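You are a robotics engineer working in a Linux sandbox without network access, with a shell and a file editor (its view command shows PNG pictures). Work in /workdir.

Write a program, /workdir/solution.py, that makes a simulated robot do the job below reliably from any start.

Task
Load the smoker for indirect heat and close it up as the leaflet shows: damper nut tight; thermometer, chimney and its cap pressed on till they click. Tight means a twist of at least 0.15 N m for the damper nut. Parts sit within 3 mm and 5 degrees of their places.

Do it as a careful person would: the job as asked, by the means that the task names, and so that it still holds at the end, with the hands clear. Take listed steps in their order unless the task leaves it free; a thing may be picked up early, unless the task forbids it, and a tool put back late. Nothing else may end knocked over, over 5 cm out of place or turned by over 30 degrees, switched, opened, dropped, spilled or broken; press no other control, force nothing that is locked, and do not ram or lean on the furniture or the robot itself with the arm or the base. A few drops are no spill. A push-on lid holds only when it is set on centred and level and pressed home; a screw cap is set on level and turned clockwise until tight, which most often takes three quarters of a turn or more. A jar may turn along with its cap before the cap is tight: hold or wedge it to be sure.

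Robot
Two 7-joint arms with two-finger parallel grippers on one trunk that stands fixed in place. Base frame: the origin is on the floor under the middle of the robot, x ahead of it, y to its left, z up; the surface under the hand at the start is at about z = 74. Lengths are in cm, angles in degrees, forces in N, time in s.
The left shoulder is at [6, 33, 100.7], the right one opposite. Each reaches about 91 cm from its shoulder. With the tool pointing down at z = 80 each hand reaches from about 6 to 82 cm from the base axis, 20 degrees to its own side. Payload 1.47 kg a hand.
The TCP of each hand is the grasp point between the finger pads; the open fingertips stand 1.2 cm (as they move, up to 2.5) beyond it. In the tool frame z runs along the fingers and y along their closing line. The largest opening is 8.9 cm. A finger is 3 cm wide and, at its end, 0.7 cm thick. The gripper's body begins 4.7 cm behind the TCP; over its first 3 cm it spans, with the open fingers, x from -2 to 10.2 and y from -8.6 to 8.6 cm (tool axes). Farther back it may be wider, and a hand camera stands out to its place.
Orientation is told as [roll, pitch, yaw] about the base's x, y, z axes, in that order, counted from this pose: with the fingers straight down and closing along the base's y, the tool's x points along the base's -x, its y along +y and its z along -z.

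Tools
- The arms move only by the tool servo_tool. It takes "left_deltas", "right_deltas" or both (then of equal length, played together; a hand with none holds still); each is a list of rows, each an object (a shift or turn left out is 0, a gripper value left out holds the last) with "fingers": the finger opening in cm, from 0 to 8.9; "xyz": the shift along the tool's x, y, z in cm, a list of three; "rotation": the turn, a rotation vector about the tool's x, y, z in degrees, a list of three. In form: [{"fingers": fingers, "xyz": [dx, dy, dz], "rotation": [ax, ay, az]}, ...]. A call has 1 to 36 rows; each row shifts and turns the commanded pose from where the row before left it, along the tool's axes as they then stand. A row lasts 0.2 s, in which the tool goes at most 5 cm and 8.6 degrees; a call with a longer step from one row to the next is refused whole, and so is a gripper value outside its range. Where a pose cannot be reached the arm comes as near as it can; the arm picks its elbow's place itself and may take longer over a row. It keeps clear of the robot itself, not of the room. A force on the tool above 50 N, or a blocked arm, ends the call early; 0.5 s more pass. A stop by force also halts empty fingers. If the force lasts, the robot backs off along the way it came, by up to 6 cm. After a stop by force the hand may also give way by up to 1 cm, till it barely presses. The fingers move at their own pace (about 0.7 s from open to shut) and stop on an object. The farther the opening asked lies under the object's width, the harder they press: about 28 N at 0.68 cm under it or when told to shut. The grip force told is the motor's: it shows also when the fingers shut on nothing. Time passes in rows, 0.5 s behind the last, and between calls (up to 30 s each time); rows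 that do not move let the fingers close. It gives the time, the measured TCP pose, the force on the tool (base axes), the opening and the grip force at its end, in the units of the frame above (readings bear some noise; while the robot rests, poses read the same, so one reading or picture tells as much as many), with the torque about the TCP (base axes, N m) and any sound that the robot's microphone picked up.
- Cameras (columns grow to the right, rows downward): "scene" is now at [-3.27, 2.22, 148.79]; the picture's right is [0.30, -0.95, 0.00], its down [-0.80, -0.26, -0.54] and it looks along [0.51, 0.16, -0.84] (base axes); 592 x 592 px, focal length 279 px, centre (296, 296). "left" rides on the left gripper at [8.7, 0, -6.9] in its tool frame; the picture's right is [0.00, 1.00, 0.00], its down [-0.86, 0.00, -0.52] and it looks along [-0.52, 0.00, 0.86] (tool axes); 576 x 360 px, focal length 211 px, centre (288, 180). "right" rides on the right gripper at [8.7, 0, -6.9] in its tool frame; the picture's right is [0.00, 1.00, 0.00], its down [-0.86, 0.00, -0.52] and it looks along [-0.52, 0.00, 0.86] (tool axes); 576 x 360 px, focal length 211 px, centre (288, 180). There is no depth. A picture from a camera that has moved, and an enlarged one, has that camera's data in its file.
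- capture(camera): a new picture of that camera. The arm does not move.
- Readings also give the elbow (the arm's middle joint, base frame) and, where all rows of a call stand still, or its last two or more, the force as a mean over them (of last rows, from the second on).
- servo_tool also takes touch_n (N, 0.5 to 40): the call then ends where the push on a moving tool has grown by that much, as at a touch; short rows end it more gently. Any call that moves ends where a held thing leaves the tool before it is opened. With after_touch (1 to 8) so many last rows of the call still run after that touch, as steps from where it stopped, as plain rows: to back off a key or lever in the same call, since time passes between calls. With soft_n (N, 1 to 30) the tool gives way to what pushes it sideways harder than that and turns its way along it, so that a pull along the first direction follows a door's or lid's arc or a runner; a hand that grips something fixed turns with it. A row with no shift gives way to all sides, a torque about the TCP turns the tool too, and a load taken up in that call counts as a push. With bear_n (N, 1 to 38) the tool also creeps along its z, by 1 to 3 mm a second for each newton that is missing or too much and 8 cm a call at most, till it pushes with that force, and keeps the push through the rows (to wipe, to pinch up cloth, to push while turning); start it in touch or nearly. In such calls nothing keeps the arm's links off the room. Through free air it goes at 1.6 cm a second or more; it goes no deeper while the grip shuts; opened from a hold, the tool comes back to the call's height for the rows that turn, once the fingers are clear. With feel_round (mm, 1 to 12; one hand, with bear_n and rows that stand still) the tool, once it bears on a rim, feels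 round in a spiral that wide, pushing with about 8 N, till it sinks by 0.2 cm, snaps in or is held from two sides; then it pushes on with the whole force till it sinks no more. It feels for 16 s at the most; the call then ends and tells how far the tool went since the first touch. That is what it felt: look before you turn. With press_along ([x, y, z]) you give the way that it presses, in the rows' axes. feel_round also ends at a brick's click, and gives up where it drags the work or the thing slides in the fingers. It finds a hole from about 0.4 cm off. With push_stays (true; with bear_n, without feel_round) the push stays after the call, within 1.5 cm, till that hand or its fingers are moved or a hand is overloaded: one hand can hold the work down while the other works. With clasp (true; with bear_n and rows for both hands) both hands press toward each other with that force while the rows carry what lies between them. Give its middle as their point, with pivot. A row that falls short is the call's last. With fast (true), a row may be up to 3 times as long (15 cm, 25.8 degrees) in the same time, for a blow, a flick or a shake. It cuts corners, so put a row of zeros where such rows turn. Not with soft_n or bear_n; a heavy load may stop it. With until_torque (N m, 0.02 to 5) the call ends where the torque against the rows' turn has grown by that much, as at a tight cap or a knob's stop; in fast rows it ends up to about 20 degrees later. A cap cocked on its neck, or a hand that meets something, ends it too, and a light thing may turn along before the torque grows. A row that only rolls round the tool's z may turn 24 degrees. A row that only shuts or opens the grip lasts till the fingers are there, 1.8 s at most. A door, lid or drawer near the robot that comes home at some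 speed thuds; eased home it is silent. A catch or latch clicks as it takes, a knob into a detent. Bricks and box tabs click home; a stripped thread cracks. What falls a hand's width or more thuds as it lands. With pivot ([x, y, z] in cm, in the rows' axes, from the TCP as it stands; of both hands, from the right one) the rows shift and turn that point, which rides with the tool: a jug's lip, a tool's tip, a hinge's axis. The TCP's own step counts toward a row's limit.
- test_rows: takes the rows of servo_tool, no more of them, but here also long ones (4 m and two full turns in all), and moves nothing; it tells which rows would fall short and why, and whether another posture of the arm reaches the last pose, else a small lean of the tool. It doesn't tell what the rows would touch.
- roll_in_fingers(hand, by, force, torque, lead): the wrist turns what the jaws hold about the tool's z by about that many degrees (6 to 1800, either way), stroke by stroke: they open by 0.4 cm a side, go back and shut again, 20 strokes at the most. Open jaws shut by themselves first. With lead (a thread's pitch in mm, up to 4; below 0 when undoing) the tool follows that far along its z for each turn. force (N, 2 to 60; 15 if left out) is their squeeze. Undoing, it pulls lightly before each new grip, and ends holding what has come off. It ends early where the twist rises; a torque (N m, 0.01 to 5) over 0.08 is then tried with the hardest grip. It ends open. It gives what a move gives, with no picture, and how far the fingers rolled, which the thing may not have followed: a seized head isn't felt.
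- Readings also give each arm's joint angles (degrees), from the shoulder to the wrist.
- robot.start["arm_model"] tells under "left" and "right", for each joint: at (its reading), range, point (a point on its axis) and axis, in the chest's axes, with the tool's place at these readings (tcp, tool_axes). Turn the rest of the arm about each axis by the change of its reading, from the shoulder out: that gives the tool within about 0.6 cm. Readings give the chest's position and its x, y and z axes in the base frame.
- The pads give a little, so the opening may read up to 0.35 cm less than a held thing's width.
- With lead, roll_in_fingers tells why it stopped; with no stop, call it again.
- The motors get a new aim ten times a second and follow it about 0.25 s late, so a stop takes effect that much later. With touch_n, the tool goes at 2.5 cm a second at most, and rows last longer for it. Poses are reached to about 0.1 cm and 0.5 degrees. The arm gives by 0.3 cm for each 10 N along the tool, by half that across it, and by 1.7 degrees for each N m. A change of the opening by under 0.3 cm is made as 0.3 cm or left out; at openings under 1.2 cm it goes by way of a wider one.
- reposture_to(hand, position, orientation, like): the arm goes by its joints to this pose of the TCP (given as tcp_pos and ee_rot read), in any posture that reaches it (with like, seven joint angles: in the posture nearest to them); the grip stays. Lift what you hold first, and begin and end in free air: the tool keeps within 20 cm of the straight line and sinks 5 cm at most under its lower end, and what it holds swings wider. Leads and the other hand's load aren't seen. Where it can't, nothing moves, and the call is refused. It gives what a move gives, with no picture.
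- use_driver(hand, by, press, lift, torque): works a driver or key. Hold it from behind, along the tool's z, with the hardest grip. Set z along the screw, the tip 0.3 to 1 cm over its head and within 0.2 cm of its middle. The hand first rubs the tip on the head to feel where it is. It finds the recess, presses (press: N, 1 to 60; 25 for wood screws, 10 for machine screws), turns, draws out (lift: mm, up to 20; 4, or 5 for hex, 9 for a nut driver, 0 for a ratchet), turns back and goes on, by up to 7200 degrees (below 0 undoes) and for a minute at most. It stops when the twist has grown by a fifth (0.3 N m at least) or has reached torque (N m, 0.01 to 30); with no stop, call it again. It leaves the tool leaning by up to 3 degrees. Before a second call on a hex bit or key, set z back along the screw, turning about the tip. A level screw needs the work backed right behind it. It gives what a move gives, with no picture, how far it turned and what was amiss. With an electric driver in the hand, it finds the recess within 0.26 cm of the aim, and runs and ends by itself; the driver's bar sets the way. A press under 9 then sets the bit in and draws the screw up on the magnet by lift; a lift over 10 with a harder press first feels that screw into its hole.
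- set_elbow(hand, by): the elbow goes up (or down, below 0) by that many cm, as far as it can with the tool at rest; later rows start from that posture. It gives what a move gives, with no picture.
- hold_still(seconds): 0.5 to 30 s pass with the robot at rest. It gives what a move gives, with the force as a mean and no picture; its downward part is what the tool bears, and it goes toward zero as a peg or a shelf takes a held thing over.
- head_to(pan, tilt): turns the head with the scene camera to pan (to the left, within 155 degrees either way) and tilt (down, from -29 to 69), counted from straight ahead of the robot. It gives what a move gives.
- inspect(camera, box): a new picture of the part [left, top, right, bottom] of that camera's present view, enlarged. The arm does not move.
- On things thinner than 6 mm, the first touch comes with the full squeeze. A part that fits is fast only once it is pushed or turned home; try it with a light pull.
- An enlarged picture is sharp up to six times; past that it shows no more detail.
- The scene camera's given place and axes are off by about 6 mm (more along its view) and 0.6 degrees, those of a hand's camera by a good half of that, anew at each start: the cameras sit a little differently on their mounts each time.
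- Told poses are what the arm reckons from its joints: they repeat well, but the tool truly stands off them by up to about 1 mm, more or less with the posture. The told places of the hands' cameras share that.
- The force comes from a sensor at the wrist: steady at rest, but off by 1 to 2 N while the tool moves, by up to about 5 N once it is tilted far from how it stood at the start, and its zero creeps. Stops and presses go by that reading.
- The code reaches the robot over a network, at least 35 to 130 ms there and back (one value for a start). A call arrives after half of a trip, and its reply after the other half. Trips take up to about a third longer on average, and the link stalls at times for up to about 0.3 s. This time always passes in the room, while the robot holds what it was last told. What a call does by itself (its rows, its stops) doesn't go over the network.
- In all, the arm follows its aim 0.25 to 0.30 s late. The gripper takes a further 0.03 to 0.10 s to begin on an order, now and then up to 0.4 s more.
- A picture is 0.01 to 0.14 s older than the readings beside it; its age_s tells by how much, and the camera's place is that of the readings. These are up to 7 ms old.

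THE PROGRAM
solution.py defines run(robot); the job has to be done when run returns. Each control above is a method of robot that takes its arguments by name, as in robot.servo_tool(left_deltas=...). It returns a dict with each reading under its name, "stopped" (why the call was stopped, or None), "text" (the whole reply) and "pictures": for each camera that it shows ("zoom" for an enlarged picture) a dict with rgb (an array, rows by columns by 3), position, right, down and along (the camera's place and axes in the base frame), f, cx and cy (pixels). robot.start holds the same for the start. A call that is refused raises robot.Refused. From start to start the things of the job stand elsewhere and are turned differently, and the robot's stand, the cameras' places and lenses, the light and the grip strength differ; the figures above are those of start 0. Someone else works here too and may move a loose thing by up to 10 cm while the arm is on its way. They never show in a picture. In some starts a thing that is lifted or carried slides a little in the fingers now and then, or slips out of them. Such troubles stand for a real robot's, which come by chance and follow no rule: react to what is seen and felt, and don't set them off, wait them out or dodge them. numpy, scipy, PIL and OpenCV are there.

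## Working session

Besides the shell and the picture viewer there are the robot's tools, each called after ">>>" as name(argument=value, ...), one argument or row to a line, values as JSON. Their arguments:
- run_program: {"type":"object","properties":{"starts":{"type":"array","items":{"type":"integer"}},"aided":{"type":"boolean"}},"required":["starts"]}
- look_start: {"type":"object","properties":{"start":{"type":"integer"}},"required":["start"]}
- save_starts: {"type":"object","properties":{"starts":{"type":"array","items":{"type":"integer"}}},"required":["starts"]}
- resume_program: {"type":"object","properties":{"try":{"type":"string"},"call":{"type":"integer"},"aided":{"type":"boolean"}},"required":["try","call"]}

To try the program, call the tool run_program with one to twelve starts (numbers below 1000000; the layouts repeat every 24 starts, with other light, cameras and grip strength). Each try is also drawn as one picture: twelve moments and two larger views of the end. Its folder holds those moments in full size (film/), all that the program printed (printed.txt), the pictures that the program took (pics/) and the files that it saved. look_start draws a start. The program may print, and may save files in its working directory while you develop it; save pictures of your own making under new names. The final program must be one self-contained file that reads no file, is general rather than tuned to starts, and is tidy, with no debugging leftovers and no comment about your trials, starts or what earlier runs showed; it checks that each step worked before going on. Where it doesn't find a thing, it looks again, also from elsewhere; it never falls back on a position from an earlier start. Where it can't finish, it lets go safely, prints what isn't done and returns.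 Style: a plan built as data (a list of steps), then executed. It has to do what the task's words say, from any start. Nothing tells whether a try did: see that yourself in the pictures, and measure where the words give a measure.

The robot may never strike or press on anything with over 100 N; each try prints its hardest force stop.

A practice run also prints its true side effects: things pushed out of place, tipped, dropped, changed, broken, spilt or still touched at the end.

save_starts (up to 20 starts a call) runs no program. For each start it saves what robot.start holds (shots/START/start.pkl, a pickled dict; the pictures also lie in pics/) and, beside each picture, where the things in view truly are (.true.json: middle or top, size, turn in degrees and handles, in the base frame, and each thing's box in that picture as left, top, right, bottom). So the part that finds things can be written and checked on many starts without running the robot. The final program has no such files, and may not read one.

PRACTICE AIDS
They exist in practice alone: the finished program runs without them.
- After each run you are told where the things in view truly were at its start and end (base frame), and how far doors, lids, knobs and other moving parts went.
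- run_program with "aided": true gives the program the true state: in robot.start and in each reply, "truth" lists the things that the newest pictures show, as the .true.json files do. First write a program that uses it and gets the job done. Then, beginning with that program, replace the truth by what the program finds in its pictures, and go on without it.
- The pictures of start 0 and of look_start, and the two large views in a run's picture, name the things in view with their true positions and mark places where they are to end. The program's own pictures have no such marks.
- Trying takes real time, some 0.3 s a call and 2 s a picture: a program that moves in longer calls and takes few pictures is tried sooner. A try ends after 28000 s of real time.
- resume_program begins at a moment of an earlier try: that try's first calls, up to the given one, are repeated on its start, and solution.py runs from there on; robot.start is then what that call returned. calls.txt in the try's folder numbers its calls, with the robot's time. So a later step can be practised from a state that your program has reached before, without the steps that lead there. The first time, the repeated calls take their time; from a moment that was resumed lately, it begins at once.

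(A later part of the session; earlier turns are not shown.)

```bash
cd /workdir; cat src/40_arm.py src/50_planning.py
```

```text
# --------------------------------------------------------------------------------------------- arm

class Lost(Setback):
    """The part has left the fingers."""


def pace(start, poses, step, angle):
    """Poses along straight lines through the given ones, at most a step and an angle apart."""
    paced = []
    for a, b in zip([start, *poses], poses):
        distance, turned = gap(a, b)
        count = max(int(np.ceil(max(distance / step, turned / angle) - 1e-6)), 1)
        paced += [between(a, b, (k + 1) / count) for k in range(count)]
    return paced


def rows_through(start, poses):
    motions = [motion_of(inverse(a) @ b) for a, b in zip([start, *poses], poses)]
    return [{"xyz": motion[:3].tolist(), "rotation": motion[3:].tolist()} for motion in motions]


AT_EASE = [10, -50, -30, 127, -23, 97, -95]


class Arm:
    """One arm with its gripper and camera. Both arms share the latest readings."""

    def __init__(self, robot, name, readings):
        self.robot, self.name, self.side, self.readings = robot, name, HANDS[name], readings
        self.shoulder = np.add(readings["chest position"], (6, 33 * self.side, 0))
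        self.camera = Camera(readings["pictures"][name]["position"] - (self.pose @ CAMERA_MOUNT)[:3, 3])
        self.load = None              # the thing in the fingers
        self.load_pose = None         # its pose in the tool frame

    def read(self, what):
        return self.readings[f"{self.name}_{what}"]

    @property
    def pose(self):
        pose = frame(*self.read("tcp_pos"))
        pose[:3, :3] = Rotation.from_euler("xyz", self.read("ee_rot"), degrees=True).as_matrix()
        return pose @ DOWN

    @property
    def opening(self):
        return max(self.read("grip_width"), 0.0)

    @property
    def load_points(self):
        return apply(self.load_pose, self.load.kind.shape.surface) if self.load else None

    def take(self, part, pose):
        """Notes that the fingers hold a part at a pose in the tool frame."""
        self.load, self.load_pose = part, pose
        part.pose, part.base, part.views = self.pose @ pose, None, ()

    def release(self):
        self.load.trace, self.load = None, None

    def call(self, control, **arguments):
        reply = getattr(self.robot, control)(**arguments)
        self.readings.update(reply)
        self.readings["clicks"] += any(sound in str(reply.get("heard")) for sound in ("snap", "click"))
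        if self.load:
            self.load.pose = self.pose @ self.load_pose
        return reply

    def servo(self, rows, **options):
        """Plays the rows. Returns the reply of the call that was stopped, or else of the last."""
        for first in range(0, len(rows), 36):
            reply = self.call("servo_tool", **{f"{self.name}_deltas": rows[first:first + 36]}, **options)
            if reply["stopped"]:
                break
        if self.load and not self.grips():
            raise Lost(f"the {self.load.kind.name} left the fingers")
        return reply

    def grips(self):
        return self.opening > 0.12 and self.read("gripper_force") > 1

    def move(self, *poses, step=3.5, opening=None):
        """Moves through free air. Fingers that are to open do so at the end, and those that are to close do so first."""
        rows = rows_through(self.pose, pace(self.pose, poses, step, 8.2)) + [{}]
        if opening is not None and abs(opening - self.opening) > 0.15:
            fingers = [{"fingers": float(opening)}, {}, {}]
            rows = fingers + rows if opening < self.opening else rows[:-1] + fingers
        reply = self.servo(rows)
        distance, angle = gap(self.pose, poses[-1])
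        if reply["stopped"] or distance > 1 or angle > 4:
            raise Setback(f"the {self.name} arm did not get there: {reply['stopped'] or 'it fell short'}")

    def align(self, pose, within=0.07):
        """Moves a short way, as exactly as the arm can."""
        for _ in range(3):
            distance, angle = gap(self.pose, pose)
            if angle > 0.6:
                self.move(pose, step=1.5)
            elif distance > within:
                self.move(frame(*(pose - self.pose)[:3, 3]) @ self.pose, step=1.5)

    def feel_to(self, pose, force, step=0.4):
        """Moves toward a pose till something resists. Returns how far it then still is from it."""
        self.servo(rows_through(self.pose, pace(self.pose, [pose], step, 2)), touch_n=force)
        return length(pose[:3, 3] - self.pose[:3, 3])

    def bear_down(self, force, rows=(), seconds=1.0, **options):
        """Presses straight down, through the rows and for some seconds more."""
        self.servo([*rows, *[{}] * round(seconds / 0.2)], bear_n=force, press_along=(-self.pose[2, :3]).tolist(), **options)

    def rub_to(self, pose, force):
        """Bears down with a force and slides, at the height it is at, to a pose that lies close by."""
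        self.bear_down(force, seconds=0.6)
        level = raised(pose, self.pose[2, 3] - pose[2, 3])
        self.bear_down(force, rows_through(self.pose, pace(self.pose, [level], 0.1, 1.5)), 0.2)
        short = frame(*(pose - self.pose)[:2, 3])
        if length(short[:2, 3]) > 0.12:
            self.bear_down(force, rows_through(self.pose, pace(self.pose, [short @ self.pose], 0.1, 1.5)), 0.2)

    def rise(self, by):
        """Goes straight up from a press, after which the arm's aim still lies deeper than the tool."""
        height = self.pose[2, 3] + by
        for _ in range(4):
            if self.pose[2, 3] < height - 0.4:
                self.servo(rows_through(self.pose, pace(self.pose, [raised(self.pose, by)], 0.7, 8)) + [{}])

    def set_fingers(self, opening):
        self.servo([{"fingers": float(np.clip(opening, 0, 8.9))}, {}])

    def unwind(self):
        """Brings the elbow back up where a long reach has left the arm in an awkward posture."""
        if self.read("elbow")[2] < 118 or np.abs(self.read("joint angles")[:3]).max() > 100:
            self.call("reposture_to", hand=self.name, position=self.read("tcp_pos"), orientation=self.read("ee_rot"), like=AT_EASE)

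    def can_follow(self, poses):
        kept = [poses[i] for i in np.unique(np.linspace(len(poses) - 1, 0, 34).round().astype(int))]
        reply = self.call("test_rows", **{f"{self.name}_deltas": rows_through(self.pose, kept)})
        return f"{self.name} hand would fall short" not in reply

    def look(self, points=None):
        """A view from the hand, enlarged to the points if there are any."""
        box = np.array([0, 0, 576, 360])
        if points is not None:
            local = apply(inverse(self.pose @ CAMERA_MOUNT @ twist(self.camera.offset)), points)
            lens = self.robot.start["pictures"][self.name]
            pixels = np.clip(lens["f"] * local[:, :2] / np.maximum(local[:, 2:], 1) + box[2:] / 2, 0, box[2:])
            size = box[2:] * np.clip(((np.ptp(pixels, axis=0) + 16) / box[2:]).max(), 0.2, 1)
            corner = np.clip((pixels.min(0) + pixels.max(0) - size) / 2, 0, box[2:] - size)
            box = np.r_[corner, corner + size].round().astype(int)
        if box[2] - box[0] > 520:
            picture = self.call("capture", camera=self.name)["pictures"][self.name]
        else:
            picture = self.call("inspect", camera=self.name, box=box.tolist())["pictures"]["zoom"]
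        return View(picture, self.camera, self.opening)

    def look_at(self, thing):
        shape = thing.kind.shape
        return self.look(apply(thing.pose, shape.middle + 1.4 * (shape.hull - shape.middle)))

    def effort(self, poses):
        """What it takes the arm to go to each of the poses; infinity for those near its limits."""
        strain, turns = self.strain(poses), self.heading(poses)[0] - self.heading(self.pose)[0]
        ways = length(poses[:, :3, 3] - self.pose[:3, 3])
        return np.where(strain < 0.9, strain + ways / 60 + np.abs(turns) / 200, np.inf)

    def heading(self, poses):
        """The tool's yaw, counted within the range that the last joint can turn through."""
        out = poses[..., :3, 3] - 24.7 * poses[..., :3, 2] - self.shoulder
        azimuth = np.degrees(np.arctan2(out[..., 1], out[..., 0]))
        turned = self.side * (yaw_of(poses @ DOWN) - azimuth) % 360
        return azimuth + self.side * turned, turned

    def forearm(self, poses):
        """Where the wrist joint lies from the shoulder, and by what angle the forearm dips toward it."""
        along = poses[..., :3, 2]
        back = self.shoulder - (poses[..., :3, 3] - 24.7 * along)
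        out = 7.6 * unit(back - np.sum(back * along, axis=-1, keepdims=True) * along) - back
        reach = length(out)
        spread = np.arccos(np.clip((35.1 ** 2 + reach ** 2 - 29.8 ** 2) / (70.2 * reach), -1, 1))
        return out, np.degrees(spread - np.arcsin(out[..., 2] / reach)) + 12.7

    def links(self, poses):
        """Points in the middle of the wrist's motor and of the forearm, taken to hang low, as arrays of x, y and z."""
        out, dip = self.forearm(poses)
        back = unit(np.c_[-unit(out[:, :2]), np.tan(np.radians(np.clip(dip / 2, -80, 60)))])
        across = unit(np.cross(poses[:, :3, 2], back))
        return np.transpose(self.shoulder + out + [-5 * across, 5 * across, 0 * back, 7 * back, 14 * back, 21 * back])

    def strain(self, poses):
        """How hard the poses are for the arm: nothing when they are easy, 1 at the limit of what is safe."""
        along, (out, dip) = poses[..., :3, 2], self.forearm(poses)
        reach = length(out)
        bend = np.degrees(np.arctan2(-along[..., 2], np.sum(along[..., :2] * unit(out[..., :2]), axis=-1))) - dip
        return np.max([np.zeros_like(reach), (reach - 56) / 7, (22 - reach) / 8, (15 - bend) / 40,
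                       (np.abs(self.heading(poses)[1] - 176) - 125) / 42], axis=0)
# ---------------------------------------------------------------------------------------- planning

MAX_TILT = 70                     # of the tool near the bench
CRUISING = TABLE + 11.5           # over the top of every loose thing
HEAD_ROOM = 2.5                   # the hand comes straight down to a part, and leaves it, from at least this height


class Relief:
    """The height of the things that stand about (the bench is the first): coarsely, or finely close to a point."""

    def __init__(self, things, close_to=None):
        middle, half, self.cell = ((55, 10), 90, 0.5) if close_to is None else (close_to[:2], 32, 0.1)
        self.bench, self.low = things[0], np.array(middle) - half
        self.heights = np.full((int(2 * half / self.cell),) * 2, TABLE, np.float32)
        self.widened = {}
        for thing in [*things[1:], Thing(SURROUNDINGS, self.bench.pose), Thing(PILLARS, frame())]:
            shape = thing.kind.hollow or thing.kind.shape
            for solid, planes in zip(shape.solids, shape.planes):
                self.add(apply(thing.pose, solid), planes @ inverse(thing.pose))

    def add(self, solid, planes):
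        cells = (solid[:, :2] - self.low) / self.cell
        first = np.maximum(cells.min(0).round().astype(int), 0)
        last = np.minimum(cells.max(0).round().astype(int) + 1, len(self.heights))
        if np.all(last > first):
            inside = np.zeros(last - first, np.uint8)
            cv2.fillConvexPoly(inside, cv2.convexHull(((cells - first)[:, ::-1] * 16).round().astype(np.int32)), 1, shift=4)
            index = np.argwhere(inside) + first
            roof = planes[planes[:, 2] > 0.15]
            tops = (-((self.low + self.cell * index) @ roof[:, :2].T + roof[:, 3]) / roof[:, 2]).min(1)
            self.heights[tuple(index.T)] = np.maximum(self.heights[tuple(index.T)], np.minimum(tops, solid[:, 2].max()))

    def depth(self, x, y, z, margin):
        """For each row of points, how far the deepest lies under the top of what stands within the margin of it."""
        size = 2 * round(margin / self.cell) + 1
        if size not in self.widened:
            self.widened[size] = cv2.dilate(self.heights, cv2.getStructuringElement(cv2.MORPH_ELLIPSE, (size, size)))
        i, j = (np.clip((c - np.float32(low)) / self.cell + 0.5, 0, len(self.heights) - 1).astype(np.int32)
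                for c, low in zip((x, y), self.low))
        return (self.widened[size][i, j] - z).max(1)

    def lift(self, poses, points, margin):
        """How far each pose would have to rise for the points to clear everything, with a margin sideways."""
        return np.concatenate([[]] + [self.depth(*spread_out(poses[first:first + 200], points), margin)
                                      for first in range(0, len(poses), 200)])

    def arm_lift(self, arm, poses):
        x, y, z = arm.links(poses)
        return self.depth(x, y, np.where(x > 21, z, np.inf), 6) + 5

    def hand_lift(self, poses, opening, margin):
        fingers, hand = finger_points(round(opening, 1))
        return np.maximum(self.lift(poses, fingers, margin) + 0.1, self.lift(poses, hand, margin + 0.4) + 0.5)


def shelf_room(bench, poses, points):
    """How far the points keep from the shelf and the leaflet at each of the poses."""
    x, y, z = spread_out(inverse(bench.pose) @ poses, points)
    return np.max([21.9 + 0.31 * np.maximum(z - 19, 0) - x, np.abs(y) - 22.4, 15.5 - z], axis=0).min(1)


def sweep_poses(arm, start, end):
    """Poses from start to end; the tool turns the way that the last joint allows."""
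    yaws = [arm.heading(pose)[0] for pose in (start, end)]
    leans = [motion_of(pose @ DOWN @ frame(yaw=-yaw)) for pose, yaw in zip((start, end), yaws)]
    change = leans[1] - leans[0]
    count = int(max(length(change[:3]) / 2.5, np.hypot(length(change[3:]), yaws[1] - yaws[0]) / 7.5)) + 1
    return [twist(leans[0] + share * change) @ frame(yaw=yaws[0] + share * (yaws[1] - yaws[0])) @ DOWN
            for share in np.linspace(0, 1, count + 1)]


def route(arm, relief, start, end, opening, load=None):
    """Poses that lead from start to end over everything known; None if there are none.

    load holds the points of what the hand carries, in the tool frame. Where it can, a long way also clears
    whatever may have been put in it unseen. Where the shelf is in the way the hand first draws back to a line,
    and the less room there is, the closer together the poses lie.
    """
    points = np.vstack([hand_points(opening), *([] if load is None else [load[::2]])])
    ends = np.array([start, end])
    allowed, room = max(1.15, *arm.strain(ends) + 0.05), shelf_room(relief.bench, ends, points).min() - 0.1
    cautions = [(2, CRUISING), (2, 0), (1, 0), (0.5, 0)][0 if length((end - start)[:2, 3]) > 6 else 1:]
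    for (margin, floor), (line, aside) in product(cautions, [(99, 0), *product((14, 8, 4, 0, -6, -12), (0, 12, -12))]):
        backs = [min(relief.bench.pose[0, 3] + line - pose[0, 3], 0) for pose in (start, end)]
        if line < 99 and not any(backs):
            continue
        stops = [start, *(frame(back, aside * (back < 0)) @ pose for back, pose in zip(backs, (start, end))), end]
        poses = np.array([pose for a, b in zip(stops, stops[1:]) if max(gap(a, b)) > 1e-3
                          for pose in sweep_poses(arm, a, b)] or [end])
        high = poses.copy()
        high[:, 2, 3] += np.maximum(floor - spread_out(poses, points)[2].min(1), 0)
        spare = (arm.strain(high) < 1) & (shelf_room(relief.bench, high, points) > 3)
        needed = poses[:, 2, 3] + np.maximum(relief.lift(poses, points, margin) + 0.75 * margin, relief.arm_lift(arm, poses))
        needed[[0, -1]] = np.maximum(needed[[0, -1]], poses[[0, -1], 2, 3])
        needed = np.maximum(maximum_filter1d(needed, 3), spare * high[:, 2, 3])
        poses[:, 2, 3] = np.maximum(poses[:, 2, 3], np.minimum(np.maximum.accumulate(needed),
                                                              np.maximum.accumulate(needed[::-1])[::-1]))
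        least = 0.8 * margin if margin > 0.5 else min(0.4, room)
        if arm.strain(poses).max() < allowed and shelf_room(relief.bench, poses, points).min() > least:
            poses = pace(start, [*poses, end], 1.4 * margin, 4 * margin)
            if shelf_room(relief.bench, np.array(poses), points).min() > least:
                return poses
    return None


@lru_cache
def grips_of(hold):
    """The tool poses of a hold, in the part's frame, as it closes and as it carries; and their costs."""
    grips = []
    for (i, point), (j, depth), pitch, roll, spin, side in product(enumerate(hold.points), enumerate(hold.depths),
                                                                   hold.pitches, hold.rolls, hold.spins, hold.sides):
        if side * pitch >= 0 and (pitch or not side):
            square = frame(*point, spin) @ DOWN @ turn(x=hold.slant) @ turn(y=pitch)
            inward = frame(side, 0, depth - fingertip(hold.width))
            closing = square @ turn(x=roll) @ inward
            cost = 0.2 * i + 0.4 * j ** 2 + min(abs(pitch), 60) / 40 + abs(roll) / (5 if hold.squares else 12) + abs(side)
            cost += hold.price
            grips.append((closing, square @ inward if hold.squares else closing, cost))
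    return [np.array(column) for column in zip(*grips)]


def touches_of(kind, opening):
    """The tool poses, in a part's frame, that set the fingertips on the middle of its top; and their costs.

    A tool that leans meets a blunt top with the lowest edge of its fingertips.
    """
    poses, costs = [], []
    for pitch, roll, spin in product(LEANS, (0,) if opening else steps(-24, 24, 8), (0, 90)):
        lean = frame(*kind.shape.middle[:2], kind.shape.corners[:, 2].max(), spin) @ DOWN @ turn(y=pitch) @ turn(x=roll)
        poses.append(lean @ frame(*np.sign(lean[2, :2].round(2)) * (1.35, 0.6) * (kind is not CAP), -fingertip(opening)))
        costs.append(abs(pitch) / 30 + abs(roll) / 20)
    return np.array(poses), np.array(costs)


class Transfer(NamedTuple):
    cost: float
    arm: Arm
    part: Thing
    origin: np.ndarray            # where it lies
    hold: Hold
    grip: np.ndarray              # the tool in the part's frame as it closes
    carry: np.ndarray             # and as it carries the part
    opening: float                # of the fingers on their way down to the part
    goal: np.ndarray              # the part's pose at the end, as the grip suits it
    drop: float


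def release_opening(width):
    return max(width + 0.55, 1.4)


def ease(arms, relief, poses, opening):
    """For each arm, what the poses cost it; infinity where they are out of the question."""
    above = raised(poses, HEAD_ROOM)
    strain = np.array([np.where(relief.arm_lift(arm, poses) > 0, 9, np.maximum(arm.strain(poses), arm.strain(above) - 0.1))
                       for arm in arms])
    room, fine = np.zeros(len(poses)), strain.min(0) < 1
    room[fine] = np.minimum(*(shelf_room(relief.bench, tried[fine], hand_points(opening)) for tried in (poses, above)))
    cost = np.interp(room, (0.6, 1.2, 3), (4.5, 2, 0)) + (tilt_of(poses @ DOWN) / 40) ** 2 + 2 * strain ** 2
    return np.where((strain < 1) & (room > 0.6), cost, np.inf)


class Site:
    """A part among the other things, as the gripper has to fit round it at a spot."""

    def __init__(self, arms, things, part, spot):
        self.arms, self.things, self.part, self.spot = arms, things, part, spot
        others = [thing for thing in things if thing is not part]
        self.coarse, self.fine = Relief(others), Relief(others, spot)

    @cached_property
    def with_part(self):
        return Relief(self.things, self.spot)

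    def pick_costs(self, poses, width):
        """What it costs each arm to grip at the poses, and how wide to open for it."""
        costs, opening = np.full((len(self.arms), len(poses)), np.inf), np.zeros(len(poses))
        left = np.flatnonzero(tilt_of(poses @ DOWN) <= MAX_TILT)
        eased = costs.copy()
        eased[:, left] = ease(self.arms, self.coarse, poses[left], min(width + 1.8, 8.8))
        left = np.flatnonzero(np.isfinite(eased.min(0)))
        left = left[self.fine.hand_lift(poses[left], width, 0.1) <= 0]
        for room, margin, price in ((0.9, 0.5, 0), (0.6, 0.3, 0.5), (1.3, 0.3, 0.7), (0.35, 0.1, 1.5), (0.9, 0.1, 1.5)):
            wide = min(max(width + 2 * room, 1.3), 8.8)
            clear = self.with_part.hand_lift(poses[left], wide, margin) <= 0
            costs[:, left[clear]], opening[left[clear]] = eased[:, left[clear]] + price, wide
            left = left[~clear]
        return costs, opening

    def place_costs(self, poses, width, max_tilt):
        """What it costs each arm to let go at the poses, and from how much higher it has to do that."""
        price, drop = np.full(len(poses), np.inf), np.zeros(len(poses))
        left = np.flatnonzero(tilt_of(poses @ DOWN) <= max_tilt)
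        left = left[np.min([arm.strain(poses[left]) for arm in self.arms], axis=0) < 1.1]
        for margin, extra in ((0.1, 2), (0.3, 0.5), (0.5, 0)):
            lift = np.maximum(*(self.fine.hand_lift(poses[left], wide, margin) for wide in (width, release_opening(width))))
            left, lift = left[lift <= self.part.kind.may_drop], np.maximum(lift[lift <= self.part.kind.may_drop], 0)
            better = extra + 2.5 * lift < price[left]
            price[left[better]], drop[left[better]] = (extra + 2.5 * lift)[better], lift[better]
        costs, left = np.tile(price, (len(self.arms), 1)), np.flatnonzero(np.isfinite(price))
        lifted = poses[left]
        lifted[:, 2, 3] += drop[left]
        costs[:, left] += ease(self.arms, self.coarse, lifted, release_opening(width))
        return costs, drop


def transfers(arms, part, goals, things, max_tilt):
    """The ways to take a part from where it lies to one of the goal poses, which lie at one spot."""
    here, there = Site(arms, things, part, part.middle), Site(arms, things, part, goals[0][:3, 3])
    found = []
    for hold in part.kind.holds:
        closing, carrying, costs = grips_of(hold)
        closing, carrying = (part.kind.symmetries[None] @ poses[:, None] for poses in (closing, carrying))
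        pick, opening = here.pick_costs(part.pose @ closing.reshape(-1, 4, 4), hold.width)
        pick, opening = pick.reshape(len(arms), len(costs), -1), opening.reshape(len(costs), -1)
        useful = np.flatnonzero(np.isfinite(pick).any(axis=(0, 2)))
        for goal in goals if len(useful) else ():
            place, drop = there.place_costs(goal @ carrying[useful].reshape(-1, 4, 4), hold.width, max_tilt)
            place, drop = place.reshape(len(arms), len(useful), -1), drop.reshape(len(useful), -1)
            place += abs(tilt_of(goal) - tilt_of(goals[0])) / 4
            for (a, arm), (u, g) in product(enumerate(arms), enumerate(useful)):
                if np.isfinite(pick[a, g].min() + place[a, u].min()):
                    turns = arm.heading(part.pose @ closing[g])[0][:, None] - arm.heading(goal @ carrying[g])[0]
                    pairs = pick[a, g, :, None] + place[a, u] + np.abs(turns) / 300
                    i, j = np.unravel_index(pairs.argmin(), pairs.shape)
                    found.append(Transfer(costs[g] + pairs[i, j], arm, part, part.pose, hold, closing[g, i], carrying[g, i],
                                          opening[g, i], goal @ carrying[g, j] @ inverse(carrying[g, i]), drop[u, j]))
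    return found


def tipped(kind, goal):
    """A goal, and the poses in which the part may be let go over it when the fingers find no room."""
    pivot = frame(*kind.shape.middle)
    leans = [turn(**{axis: sign * kind.may_tip}) for axis, sign in product("xy", BOTH) if kind.may_tip]
    return [goal] + [goal @ pivot @ lean @ inverse(pivot) for lean in leans]


def ease_of_picking(arms, part, things):
    """What the best grip on a part costs."""
    site, best = Site(arms, things, part, part.middle), np.inf
    for hold in part.kind.holds:
        poses = part.pose @ part.kind.symmetries[None] @ grips_of(hold)[0][:, None]
        best = min(best, site.pick_costs(poses.reshape(-1, 4, 4), hold.width)[0].min())
    return best


def looking_at(point, distance, heading, elevation):
    """The tool pose whose camera looks at a point, from a heading and down by an elevation."""
    tool = frame(yaw=heading) @ turn(y=elevation - 58.8) @ DOWN
    camera = tool @ CAMERA_MOUNT
    return frame(*(point - distance * camera[:3, 2] - camera[:3, 3])) @ tool
```

```bash
cd /workdir; cat dev/hook.py dev/e1.py dev/e5.py dev/dry.py dev/dry.sh dev/sm.sh dev/ed.py; ls runs | tail -30
```

```text
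# ---- dev hook (never in the final file)
import sys, pickle, time, traceback, os
np.set_printoptions(precision=2,suppress=True,linewidth=200)
NAMES={'smoker firebox':FIREBOX,'charcoal basket':BASKET,'charcoal briquette':BRIQUETTE,'hickory stick':STICK,'heat baffle':BAFFLE,'drip pan':PAN,'cooking grate':GRATE,'peppered brisket piece':MEAT,'smoker lid':LID,'vent damper':DAMPER,'grease cup':CUP,'damper nut':NUT,'lid thermometer':THERMOMETER,'chimney pipe':PIPE,'chimney cap':CAP,'fittings board':BOARD}
class Dev: n=0; v=0; job=None; truth=None; depth=0; t=0
LAST={}
def watch():
    held=[a.load.kind for a in Dev.job.arms if a.load] if Dev.job else []
    for x in Dev.truth:
        k=NAMES.get(x['name']); c=np.array(x['centre']); old=LAST.setdefault(x['name'],[]); most={BRIQUETTE:6,STICK:2}.get(k,1)
        if not k: continue
        d=[length(c-o) for o in old]
        if k in held or Dev.job and any(t.kind is k and t.base and length(t.middle-c)<1.5 for t in Dev.job.things) and len(old)==most==1 and min(d)>3: LAST[x['name']]=[]
        elif len(old)<most and min(d,default=9)>1: old.append(c)
        elif d and min(d)>0.35:
            seen=[np.array(y['centre']) for y in Dev.truth if y['name']==x['name']]
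            i=min(range(len(old)),key=lambda i:d[i]+99*any(length(old[i]-q)<.35 for q in seen))
            print(f"  TRUTH moved {x['name']} {old[i]} -> {c} tilt {x['tilt']} call {Dev.n}"); old[i]=c
class Spy:
    def __init__(s,r): s._r=r; s.start=r.start; s.Refused=r.Refused
    def __getattr__(s,name):
        f=getattr(s._r,name)
        def g(**k):
            r=f(**k); Dev.n+=1; Dev.t=r.get('time_s',Dev.t)
            if r.get('truth'):
                Dev.truth=r['truth']; watch()
            if r.get('heard') and name in('test_rows','capture','inspect'): print('HEARD in',name,r['heard'],Dev.n)
            if name=='test_rows':
                if 'short' in r['text']: print('   test:',r['text'][:260])
            elif name not in('capture','inspect'):
                h=k.get('hand') or ('left' if 'left_deltas' in k else 'right'); rows=k.get(h+'_deltas',[])
                opt={a:(np.round(b,2).tolist() if a=='press_along' else b) for a,b in k.items() if not a.endswith('deltas') and a not in('hand','press_along')}
                ex=[l for l in r['text'].split('\n') if not l.startswith(('left_','right_','chest','head','time_s','stopped','stops so','truth')) and 'joints allow' not in l]
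                st=(r['stopped'] or '').replace('the force on the tool changed by as much as was asked; the commanded pose now lies on the row\'s line, as far along as the tool got','TOUCH').replace('stopped in ','')
                print(f"   c{Dev.n} {Dev.t:.0f}s {h[0]} {name if name!='servo_tool' else len(rows)} {opt or ''} p{r[h+'_tcp_pos']} r{r[h+'_ee_rot']} F{r[h+'_contact_force']} T{r[h+'_ft_torque']} w{r[h+'_grip_width']} g{r[h+'_gripper_force']} J{np.round(r[h+'_joint angles']).astype(int).tolist()} e{r[h+'_elbow'][2]:.0f} {st} {ex or ''}".replace(', ',','))
            return r
        return g
_View=View.__init__
def vinit(s,picture,camera,opening):
    _View(s,picture,camera,opening); Dev.v+=1; s.id=Dev.v; s.path=os.path.abspath(f'v{Dev.v:03d}.pkl')
    j=Dev.job; hand=[a.name for a in j.arms if a.camera is camera][0]
    pickle.dump(dict(picture={k:(cv2.imencode('.png',v)[1] if k=='rgb' else v) for k,v in picture.items()},hand=hand,shift=camera.shift,offset=camera.offset,opening=opening,things=[(t.kind.name,t.pose) for t in j.things],truth=Dev.truth,call=Dev.n),open(f'v{Dev.v:03d}.pkl','wb'))
View.__init__=vinit
def truth_of(t):
    c=[x for x in Dev.truth or [] if NAMES.get(x['name']) is t.kind]
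    if not c: return ''
    x=min(c,key=lambda x:length(np.array(x['centre'])-t.middle)); m=t.middle-([0,0,1.25] if t.kind is FIREBOX else 0)
    return f" | truth d{m-np.array(x['centre'])} yaw {x['yaw']} tilt {x['tilt']}"
_fit=fit
def fit(things,views,*a,**k):
    if Dev.depth or len(things)!=1 or not views: return _fit(things,views,*a,**k)
    t=things[0]; m0=t.middle; p0=t.pose; _fit(things,views,*a,**k)
    print(f"  fit v{','.join(str(v.id) for v in views)} {t.kind.name} sup {t.support:.2f} at{t.middle} yaw {yaw_of(t.pose):.1f} tilt {tilt_of(t.pose):.1f} d{t.middle-m0} r{motion_of(t.pose@inverse(p0))[3:].round(1)}{truth_of(t)}")
    with open('fits.pkl','ab') as f: pickle.dump(([v.id for v in views],t.kind.name,p0,t.pose,t.support),f)
def quiet(name,after):
    f=globals()[name]
    def g(*a,**k):
        Dev.depth+=1; t0=time.process_time()
        try: r=f(*a,**k)
        finally: Dev.depth-=1
        after(r,a,time.process_time()-t0); return r
    globals()[name]=g
def tell(t): return f"{t.kind.name} {t.middle} yaw {yaw_of(t.pose):.0f} tilt {tilt_of(t.pose):.0f} sup {t.support:.2f}"
quiet('search',lambda r,a,dt:print(f'  search {len(a[0])} least {a[-1]} {dt:.1f}s:','; '.join(tell(t) for t in r)))
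def pf(r,a,dt):
    print(f'  freely v{[v.id for v in a[1]]} {dt:.1f}s',tell(a[0]),truth_of(a[0]))
    with open('fits.pkl','ab') as f: pickle.dump(([v.id for v in a[1]],a[0].kind.name,a[0].pose,a[0].pose,a[0].support),f)
quiet('pose_freely',pf)
_choose=Handler.choose
def choose(s,parts,goals,mt):
    t0=time.process_time(); r=_choose(s,parts,goals,mt); part=r.part if r else parts[0]
    print(f'  choose {time.process_time()-t0:.1f}s',tell(part),r and f"{r.arm.name} cost {r.cost:.2f} open {r.opening:.1f} drop {r.drop:.2f} tilts {tilt_of(part.pose@r.grip@DOWN):.0f}/{tilt_of(r.goal@r.carry@DOWN):.0f}/{tilt_of(r.goal):.0f} tip{apply(r.grip,[0,0,fingertip(r.hold.width)])} to {r.goal[:3,3]}"); return r
_check=Handler.check_load
def check(s,arm,view):
    t=arm.load; m=t.kind.shape.middle; p0=arm.load_pose; Dev.depth+=1; b=support_of(t,visible_edges(t,[view],s.scene.things))
    try: _check(s,arm,view)
    finally: Dev.depth-=1
    c=[x for x in Dev.truth or [] if NAMES.get(x['name']) is t.kind]; tr=''
    if c:
        x=min(c,key=lambda x:length(np.array(x['centre'])-t.middle)); tr=f" | true{apply(inverse(view.tool),x['centre'])} tilt {x['tilt']} (est {tilt_of(t.pose):.0f})"
    print(f"  load v{view.id} {t.kind.name} at{apply(arm.load_pose,m)} s{b:.2f} {f'SLID d{apply(arm.load_pose,m)-apply(p0,m)} r{motion_of(arm.load_pose@inverse(p0))[3:].round(1)}' if p0 is not arm.load_pose else ''}{tr}")
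Handler.check_load=check
Handler.choose=choose
_refit=Scene.refit
def refit(s,t,views,*a,**k):
    m0=t.middle; Dev.depth+=1
    try: r=_refit(s,t,views,*a,**k)
    finally: Dev.depth-=1
    print(f"  refit v{','.join(str(v.id) for v in views)} {t.kind.name} {'' if r else 'GONE '}s{t.support:.2f} n{len(t.views)} at{t.middle} yaw {yaw_of(t.pose):.1f} tilt {tilt_of(t.pose):.1f} d{t.middle-m0}{truth_of(t)}"); return r
Scene.refit=refit
_init=Job.__init__
def init(s,*a): _init(s,*a); Dev.job=s.scene; Dev.J=s
Job.__init__=init
def state(job):
    I=job.scene.inventory
    return dict(things=[(t.kind.name,t.pose,t.support,I.index(t.base) if t.base else None,t.found,[getattr(v,'path',None) for v in t.views]) for t in I],cams=[(a.camera.shift,a.camera.offset,a.camera.certainty) for a in job.scene.arms],done={PLAN.index(s):I.index(t) if t else None for s,t in job.done.items()},home=[I.index(t) for t in job.home],leeway=job.leeway,call=Dev.n,v=Dev.v)
_attempt=Job.attempt
def attempt(s,step):
    i=PLAN.index(step); n=s.tries[step]+1
    print(f'== step {i} {step} call {Dev.n} t {Dev.t} real {time.time()-Dev.t0:.0f}'); pickle.dump(state(s),open(f"state{i}{'' if n==1 else '_%d'%n}.pkl",'wb'))
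    return _attempt(s,step)
Job.attempt=attempt
_verify=Put.measure
def verify(step,s,part,*a,**k):
    try: return _verify(step,s,part,*a,**k)
    finally:
        c=[x for x in Dev.truth or [] if NAMES.get(x['name']) is part.kind]; b=[x for x in Dev.truth or [] if NAMES.get(x['name']) is step.onto]
        if c and b:
            x=min(c,key=lambda x:length(np.array(x['centre'])-part.middle)); B=[t for t in s.scene.inventory if t.kind is step.onto][0]
            P=nearest_turn(B.kind,frame(*b[0]['centre'][:2],b[0]['foot_top_z'][0],b[0]['yaw']),B.pose)@frame(-B.kind.shape.middle[0])
            d=apply(inverse(P),x['centre'])-step.place-[0,0,x['size'][2]/2]
            print(f"  TRUE offset {part.kind.name} {d} yaw {(x['yaw']-b[0]['yaw']+45)%90-45:.0f} tilt {x['tilt']}")
Put.measure=verify
def restore(robot,path):
    st=pickle.load(open(path,'rb'))
    s0=pickle.load(open(os.path.dirname(path)+'/start0.pkl','rb')); pickle.dump(s0,open('start0.pkl','wb'))
    now=robot._r.hold_still(seconds=.5); robot.start={**s0,**{k:v for k,v in now.items() if k!='pictures'}}
    job=Job(robot,PLAN); sc=job.scene; I=sc.inventory; seen={}
    for a,c in zip(sc.arms,st['cams']): a.camera.shift,a.camera.offset,a.camera.certainty=c
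    def view(p):
        if p not in seen:
            d=pickle.load(open(p,'rb')); d['picture']['rgb']=cv2.imdecode(d['picture']['rgb'],1); v=seen[p]=View.__new__(View); _View(v,d['picture'],sc.arms[d['hand']=='right'].camera,d['opening']); v.id=-int(p[-7:-4]); v.path=p
        return seen[p]
    for t,x in zip(I,st['things']): t.pose,t.support,t.base,t.found,t.views=x[1],x[2],None if x[3] is None else I[x[3]],x[4],[view(p) for p in x[5]]
    job.done={PLAN[i]:None if j is None else I[j] for i,j in st['done'].items()}; job.home={I[j] for j in st['home']}; job.leeway=st['leeway']
    Dev.n=st['call']+1; return job
_run=run
def run(robot):
    sys.stdout=open('log.txt','w',buffering=1); Dev.t0=time.time(); robot=Spy(robot)
    if 'arm_model' in robot.start: pickle.dump({k:({h:{a:b for a,b in p.items() if a!='rgb'} for h,p in v.items()} if k=='pictures' else v) for k,v in robot.start.items()},open('start0.pkl','wb'))
    try: globals().get('experiment',_run)(robot)
    except Exception: traceback.print_exc(file=sys.stdout)
    print('END calls',Dev.n,'t',Dev.t,'real',round(time.time()-Dev.t0))
ATTEMPTS=4
def experiment(robot):
    job=restore(robot,'/workdir/runs/024_start29/state28.pkl'); h=job.handler
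    pipe=job.the(PIPE)
    def height(t,o):
        with h.touching(t,o) as arm:
            z0=arm.pose[2,3]; arm.bear_down(3); z=apply(arm.pose,[0,0,fingertip(arm.opening)])[2]
            print('HEIGHT',t.kind.name,arm.name,z0,arm.pose[2,3],z)
        return z
    a=height(pipe,2.5)
    job.attempt(PLAN[29]); cap=job.the(CAP)
    b=height(cap,0); print('DIFF',b-a)
    with h.touching(cap,0) as arm:
        for f in (3,5,7,9,11,13,15,18,21,24,27,30): arm.bear_down(f)
    job.retire()
"""whole job on a kinematic fake robot, no vision. dry.py [-v] layout[:seed] ..."""
from fake import *
import io,contextlib,traceback
V='-v' in sys.argv
class G: width=0; log=[]
def servo_tool(s,**k):
    if k.get('touch_n')==2.5: return s.read()
    for h in HANDS:
        for row in k.get(h+'_deltas',[]):
            s.rows+=1; s.P[h]=s.P[h]@twist(np.r_[row.get('xyz',[0,0,0]),row.get('rotation',[0,0,0])])
            if 'fingers' in row: s.w[h]=max(row['fingers'],G.width)
    return {**s.read(),'heard':'snap' if k.get('bear_n',0)>10 else None}
Fake.servo_tool=servo_tool
Fake.roll_in_fingers=lambda s,**k:{**s.read(),'stopped':'torque asked for'}
Arm.look=lambda *a,**k:None
def refit(s,t,*a,**k): t.support=1; t.views=(1,); return True
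Scene.refit=refit; Scene.survey=lambda *a:None; sol.trace_of=lambda *a:None
Scene.examine=lambda s,t:(s.look_round(t.middle,t.kind.shape.radius+3*t.kind.small,2+t.kind.small),setattr(t,'views',(1,)))
Handler.check_load=lambda *a:None; Landing.sight=lambda s:None
def wrap(cls,name,before=None,after=None):
    f=getattr(cls,name)
    def g(*a,**k):
        if before: before(*a,**k)
        r=f(*a,**k)
        if after: after(r,*a,**k)
        return r
    setattr(cls,name,g)
def short(k): return k.name.split()[-1][:5]
def desc(x): return f"{short(x.part.kind)} {x.arm.name[0]} c{x.cost:.1f}"+(f' d{x.drop:.1f}' if x.drop else '')+f' t{tilt_of(x.origin@x.grip@DOWN):.0f}/{tilt_of(x.goal@x.carry@DOWN):.0f}'+(f' tip{tilt_of(x.goal):.0f}' if tilt_of(x.goal)>1 else '')
def onpick(s,x):
    G.width=x.hold.width
    if V or x.cost>(12 if x.part.kind is BRIQUETTE else 7): G.log.append(desc(x))
wrap(Handler,'pick',onpick,lambda *a:setattr(G,'width',0))
wrap(Handler,'grip_in_place',lambda s,p,h,*a:setattr(G,'width',h.width),lambda *a:setattr(G,'width',0))
wrap(Handler,'set_aside',lambda s,x,**k:G.log.append('STAGE '+desc(x)))
wrap(Handler,'draw_firebox',None,lambda r,s,b,by:G.log.append(f'DRAW {r} {b.pose[:2,3].round(1)}'))
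wrap(Handler,'reach',None,lambda r,s,p,g,c,o,*a:(tilt_of(r[1]@DOWN)>(12 if p.kind is BRIQUETTE else 1)) and G.log.append(f'reach {short(p.kind)} o{o} t{tilt_of(r[1]@DOWN):.0f}'))
_verify=Put.verify
def verify(step,job,part,arm,*a):
    if part.kind is BRIQUETTE:
        try: job.handler.drag(part,step.seat(job,part))
        except Setback as e: G.log.append(str(e))
    _verify(step,job,part,arm,*a)
Put.verify=verify
def shuffle(job,seed):
    """moves loose things about a little, as other layouts might"""
    rng=np.random.default_rng(seed); T=job.scene.inventory; B=T[0].pose
    for t in T[1:]:
        if t.kind is BOARD: continue
        for _ in range(20):
            big=t.kind is FIREBOX; m=frame(*t.middle[:2]); new=frame(*rng.uniform(-1,1,2)*(0.5 if big else 5))@m@frame(yaw=rng.uniform(-1,1)*(12 if big else 180 if t.kind.small else 30))@inverse(m)@t.pose
            c=apply(inverse(B)@new,t.kind.shape.hull)
            rel=Relief([o for o in T if o is not t],new[:3,3])
            if np.abs(c[:,0]).max()<31 and np.abs(c[:,1]).max()<47 and not ((c[:,0]>21.9)&(np.abs(c[:,1])<22.4)).any() and c[:,2].min()<.1 and rel.lift(new[None],t.kind.shape.surface,1.5)[0]<.05: t.pose=new; break
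if __name__=='__main__':
  sol.ATTEMPTS=2
  for arg in [a for a in sys.argv[1:] if a!='-v']:
    s,*seed=map(int,arg.split(':')); job=world(s); G.log=[]; G.width=0; t0=time.time(); out=io.StringIO()
    if seed: shuffle(job,seed[0])
    with contextlib.redirect_stdout(out): job.work(); job.retire()
    bad=[l for l in out.getvalue().split('\n') if l and 'degrees off' not in l]
    print(arg,f'{time.time()-t0:.0f}s rows {job.scene.arms[0].robot.rows}','; '.join(G.log+bad),'LEFT %d %s'%(len(job.left),[t.middle.round() for t in job.scene.inventory if t.kind is job.left[0].part][:1]) if job.left else '',flush=True)
# dry.sh [seed]
cd /workdir; python dev/build.py >/dev/null; cd dev; export OMP_NUM_THREADS=1; S=${1:+:$1}
(python dry.py 0$S 1$S 2$S 3$S 4$S 5$S > /tmp/a.txt 2>&1 & python dry.py 6$S 7$S 8$S 9$S 10$S 11$S > /tmp/b.txt 2>&1; wait); cat /tmp/a.txt /tmp/b.txt
# sm.sh RUN : summary of the steps of all starts of a run
for d in /workdir/runs/$1*; do echo "#### $(basename $d)"; python - $d/log.txt <<'PY'
import sys,re
out=[];cur=''
for l in open(sys.argv[1]):
    l=l.rstrip()
    if l.startswith('== step'):
        m=re.match(r'== step (\d+) (\w+) (?:the )?(.*?)(?: in its place| within reach| home)? call (\d+)',l); out.append(f"|{m[1]} {'' if m[2]=='put' else m[2]+' '}{m[3].split()[-1][:5]} c{m[4]}")
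    elif 'TRUE offset' in l:
        m=re.search(r'\[(.*)\] yaw (\S+) tilt (\S+)',l); v=[round(10*float(x)) for x in m[1].split()]; out.append(f"T{v[0]},{v[1]},{v[2]}/{m[2]}"+(f"/t{m[3]}" if float(m[3])>1.5 else ''))
    elif 'degrees off' in l: m=re.search(r'([\d.]+) (?:mm|cm) and ([\d.]+)',l); out.append(f"e{float(m[1])*(10 if ' cm ' in l else 1):.1f}/{float(m[2]):.0f}")
    elif 'SLID' in l: out.append('SLID')
    elif 'TRUTH moved' in l: out.append('\n   '+re.sub(r'\s+',' ',l)+'\n')
    elif not l.startswith(' ') or l.startswith('  File'): out.append('\n   !'+l[:170]+'\n')
print(re.sub(r'\n\s*\n','\n',' '.join(out)))
PY
done
def sub(p,a,b,n=1):
    p='/workdir/src/'+p if '/' not in p else p
    s=open(p).read(); assert a in s,(p,a); open(p,'w').write(s.replace(a,b) if n==0 else s.replace(a,b,n))
def between(p,a,b,new):
    p='/workdir/src/'+p if '/' not in p else p
    s=open(p).read(); i=s.index(a); j=s.index(b,i) if b else len(s); open(p,'w').write(s[:i]+new+s[j:])
017_start29
017_start33
018_start24
018_start26
018_start29
018_start33
019_start33
020_start25
020_start27
020_start28
020_start32
021_start25
021_start27
021_start28
021_start32
022_start31
022_start34
023_start0
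023_start29
023_start31
023_start35
024_start0
024_start29
024_start35
024_start53
025_start24
025_start29
025_start35
025_start53
026_start29
```

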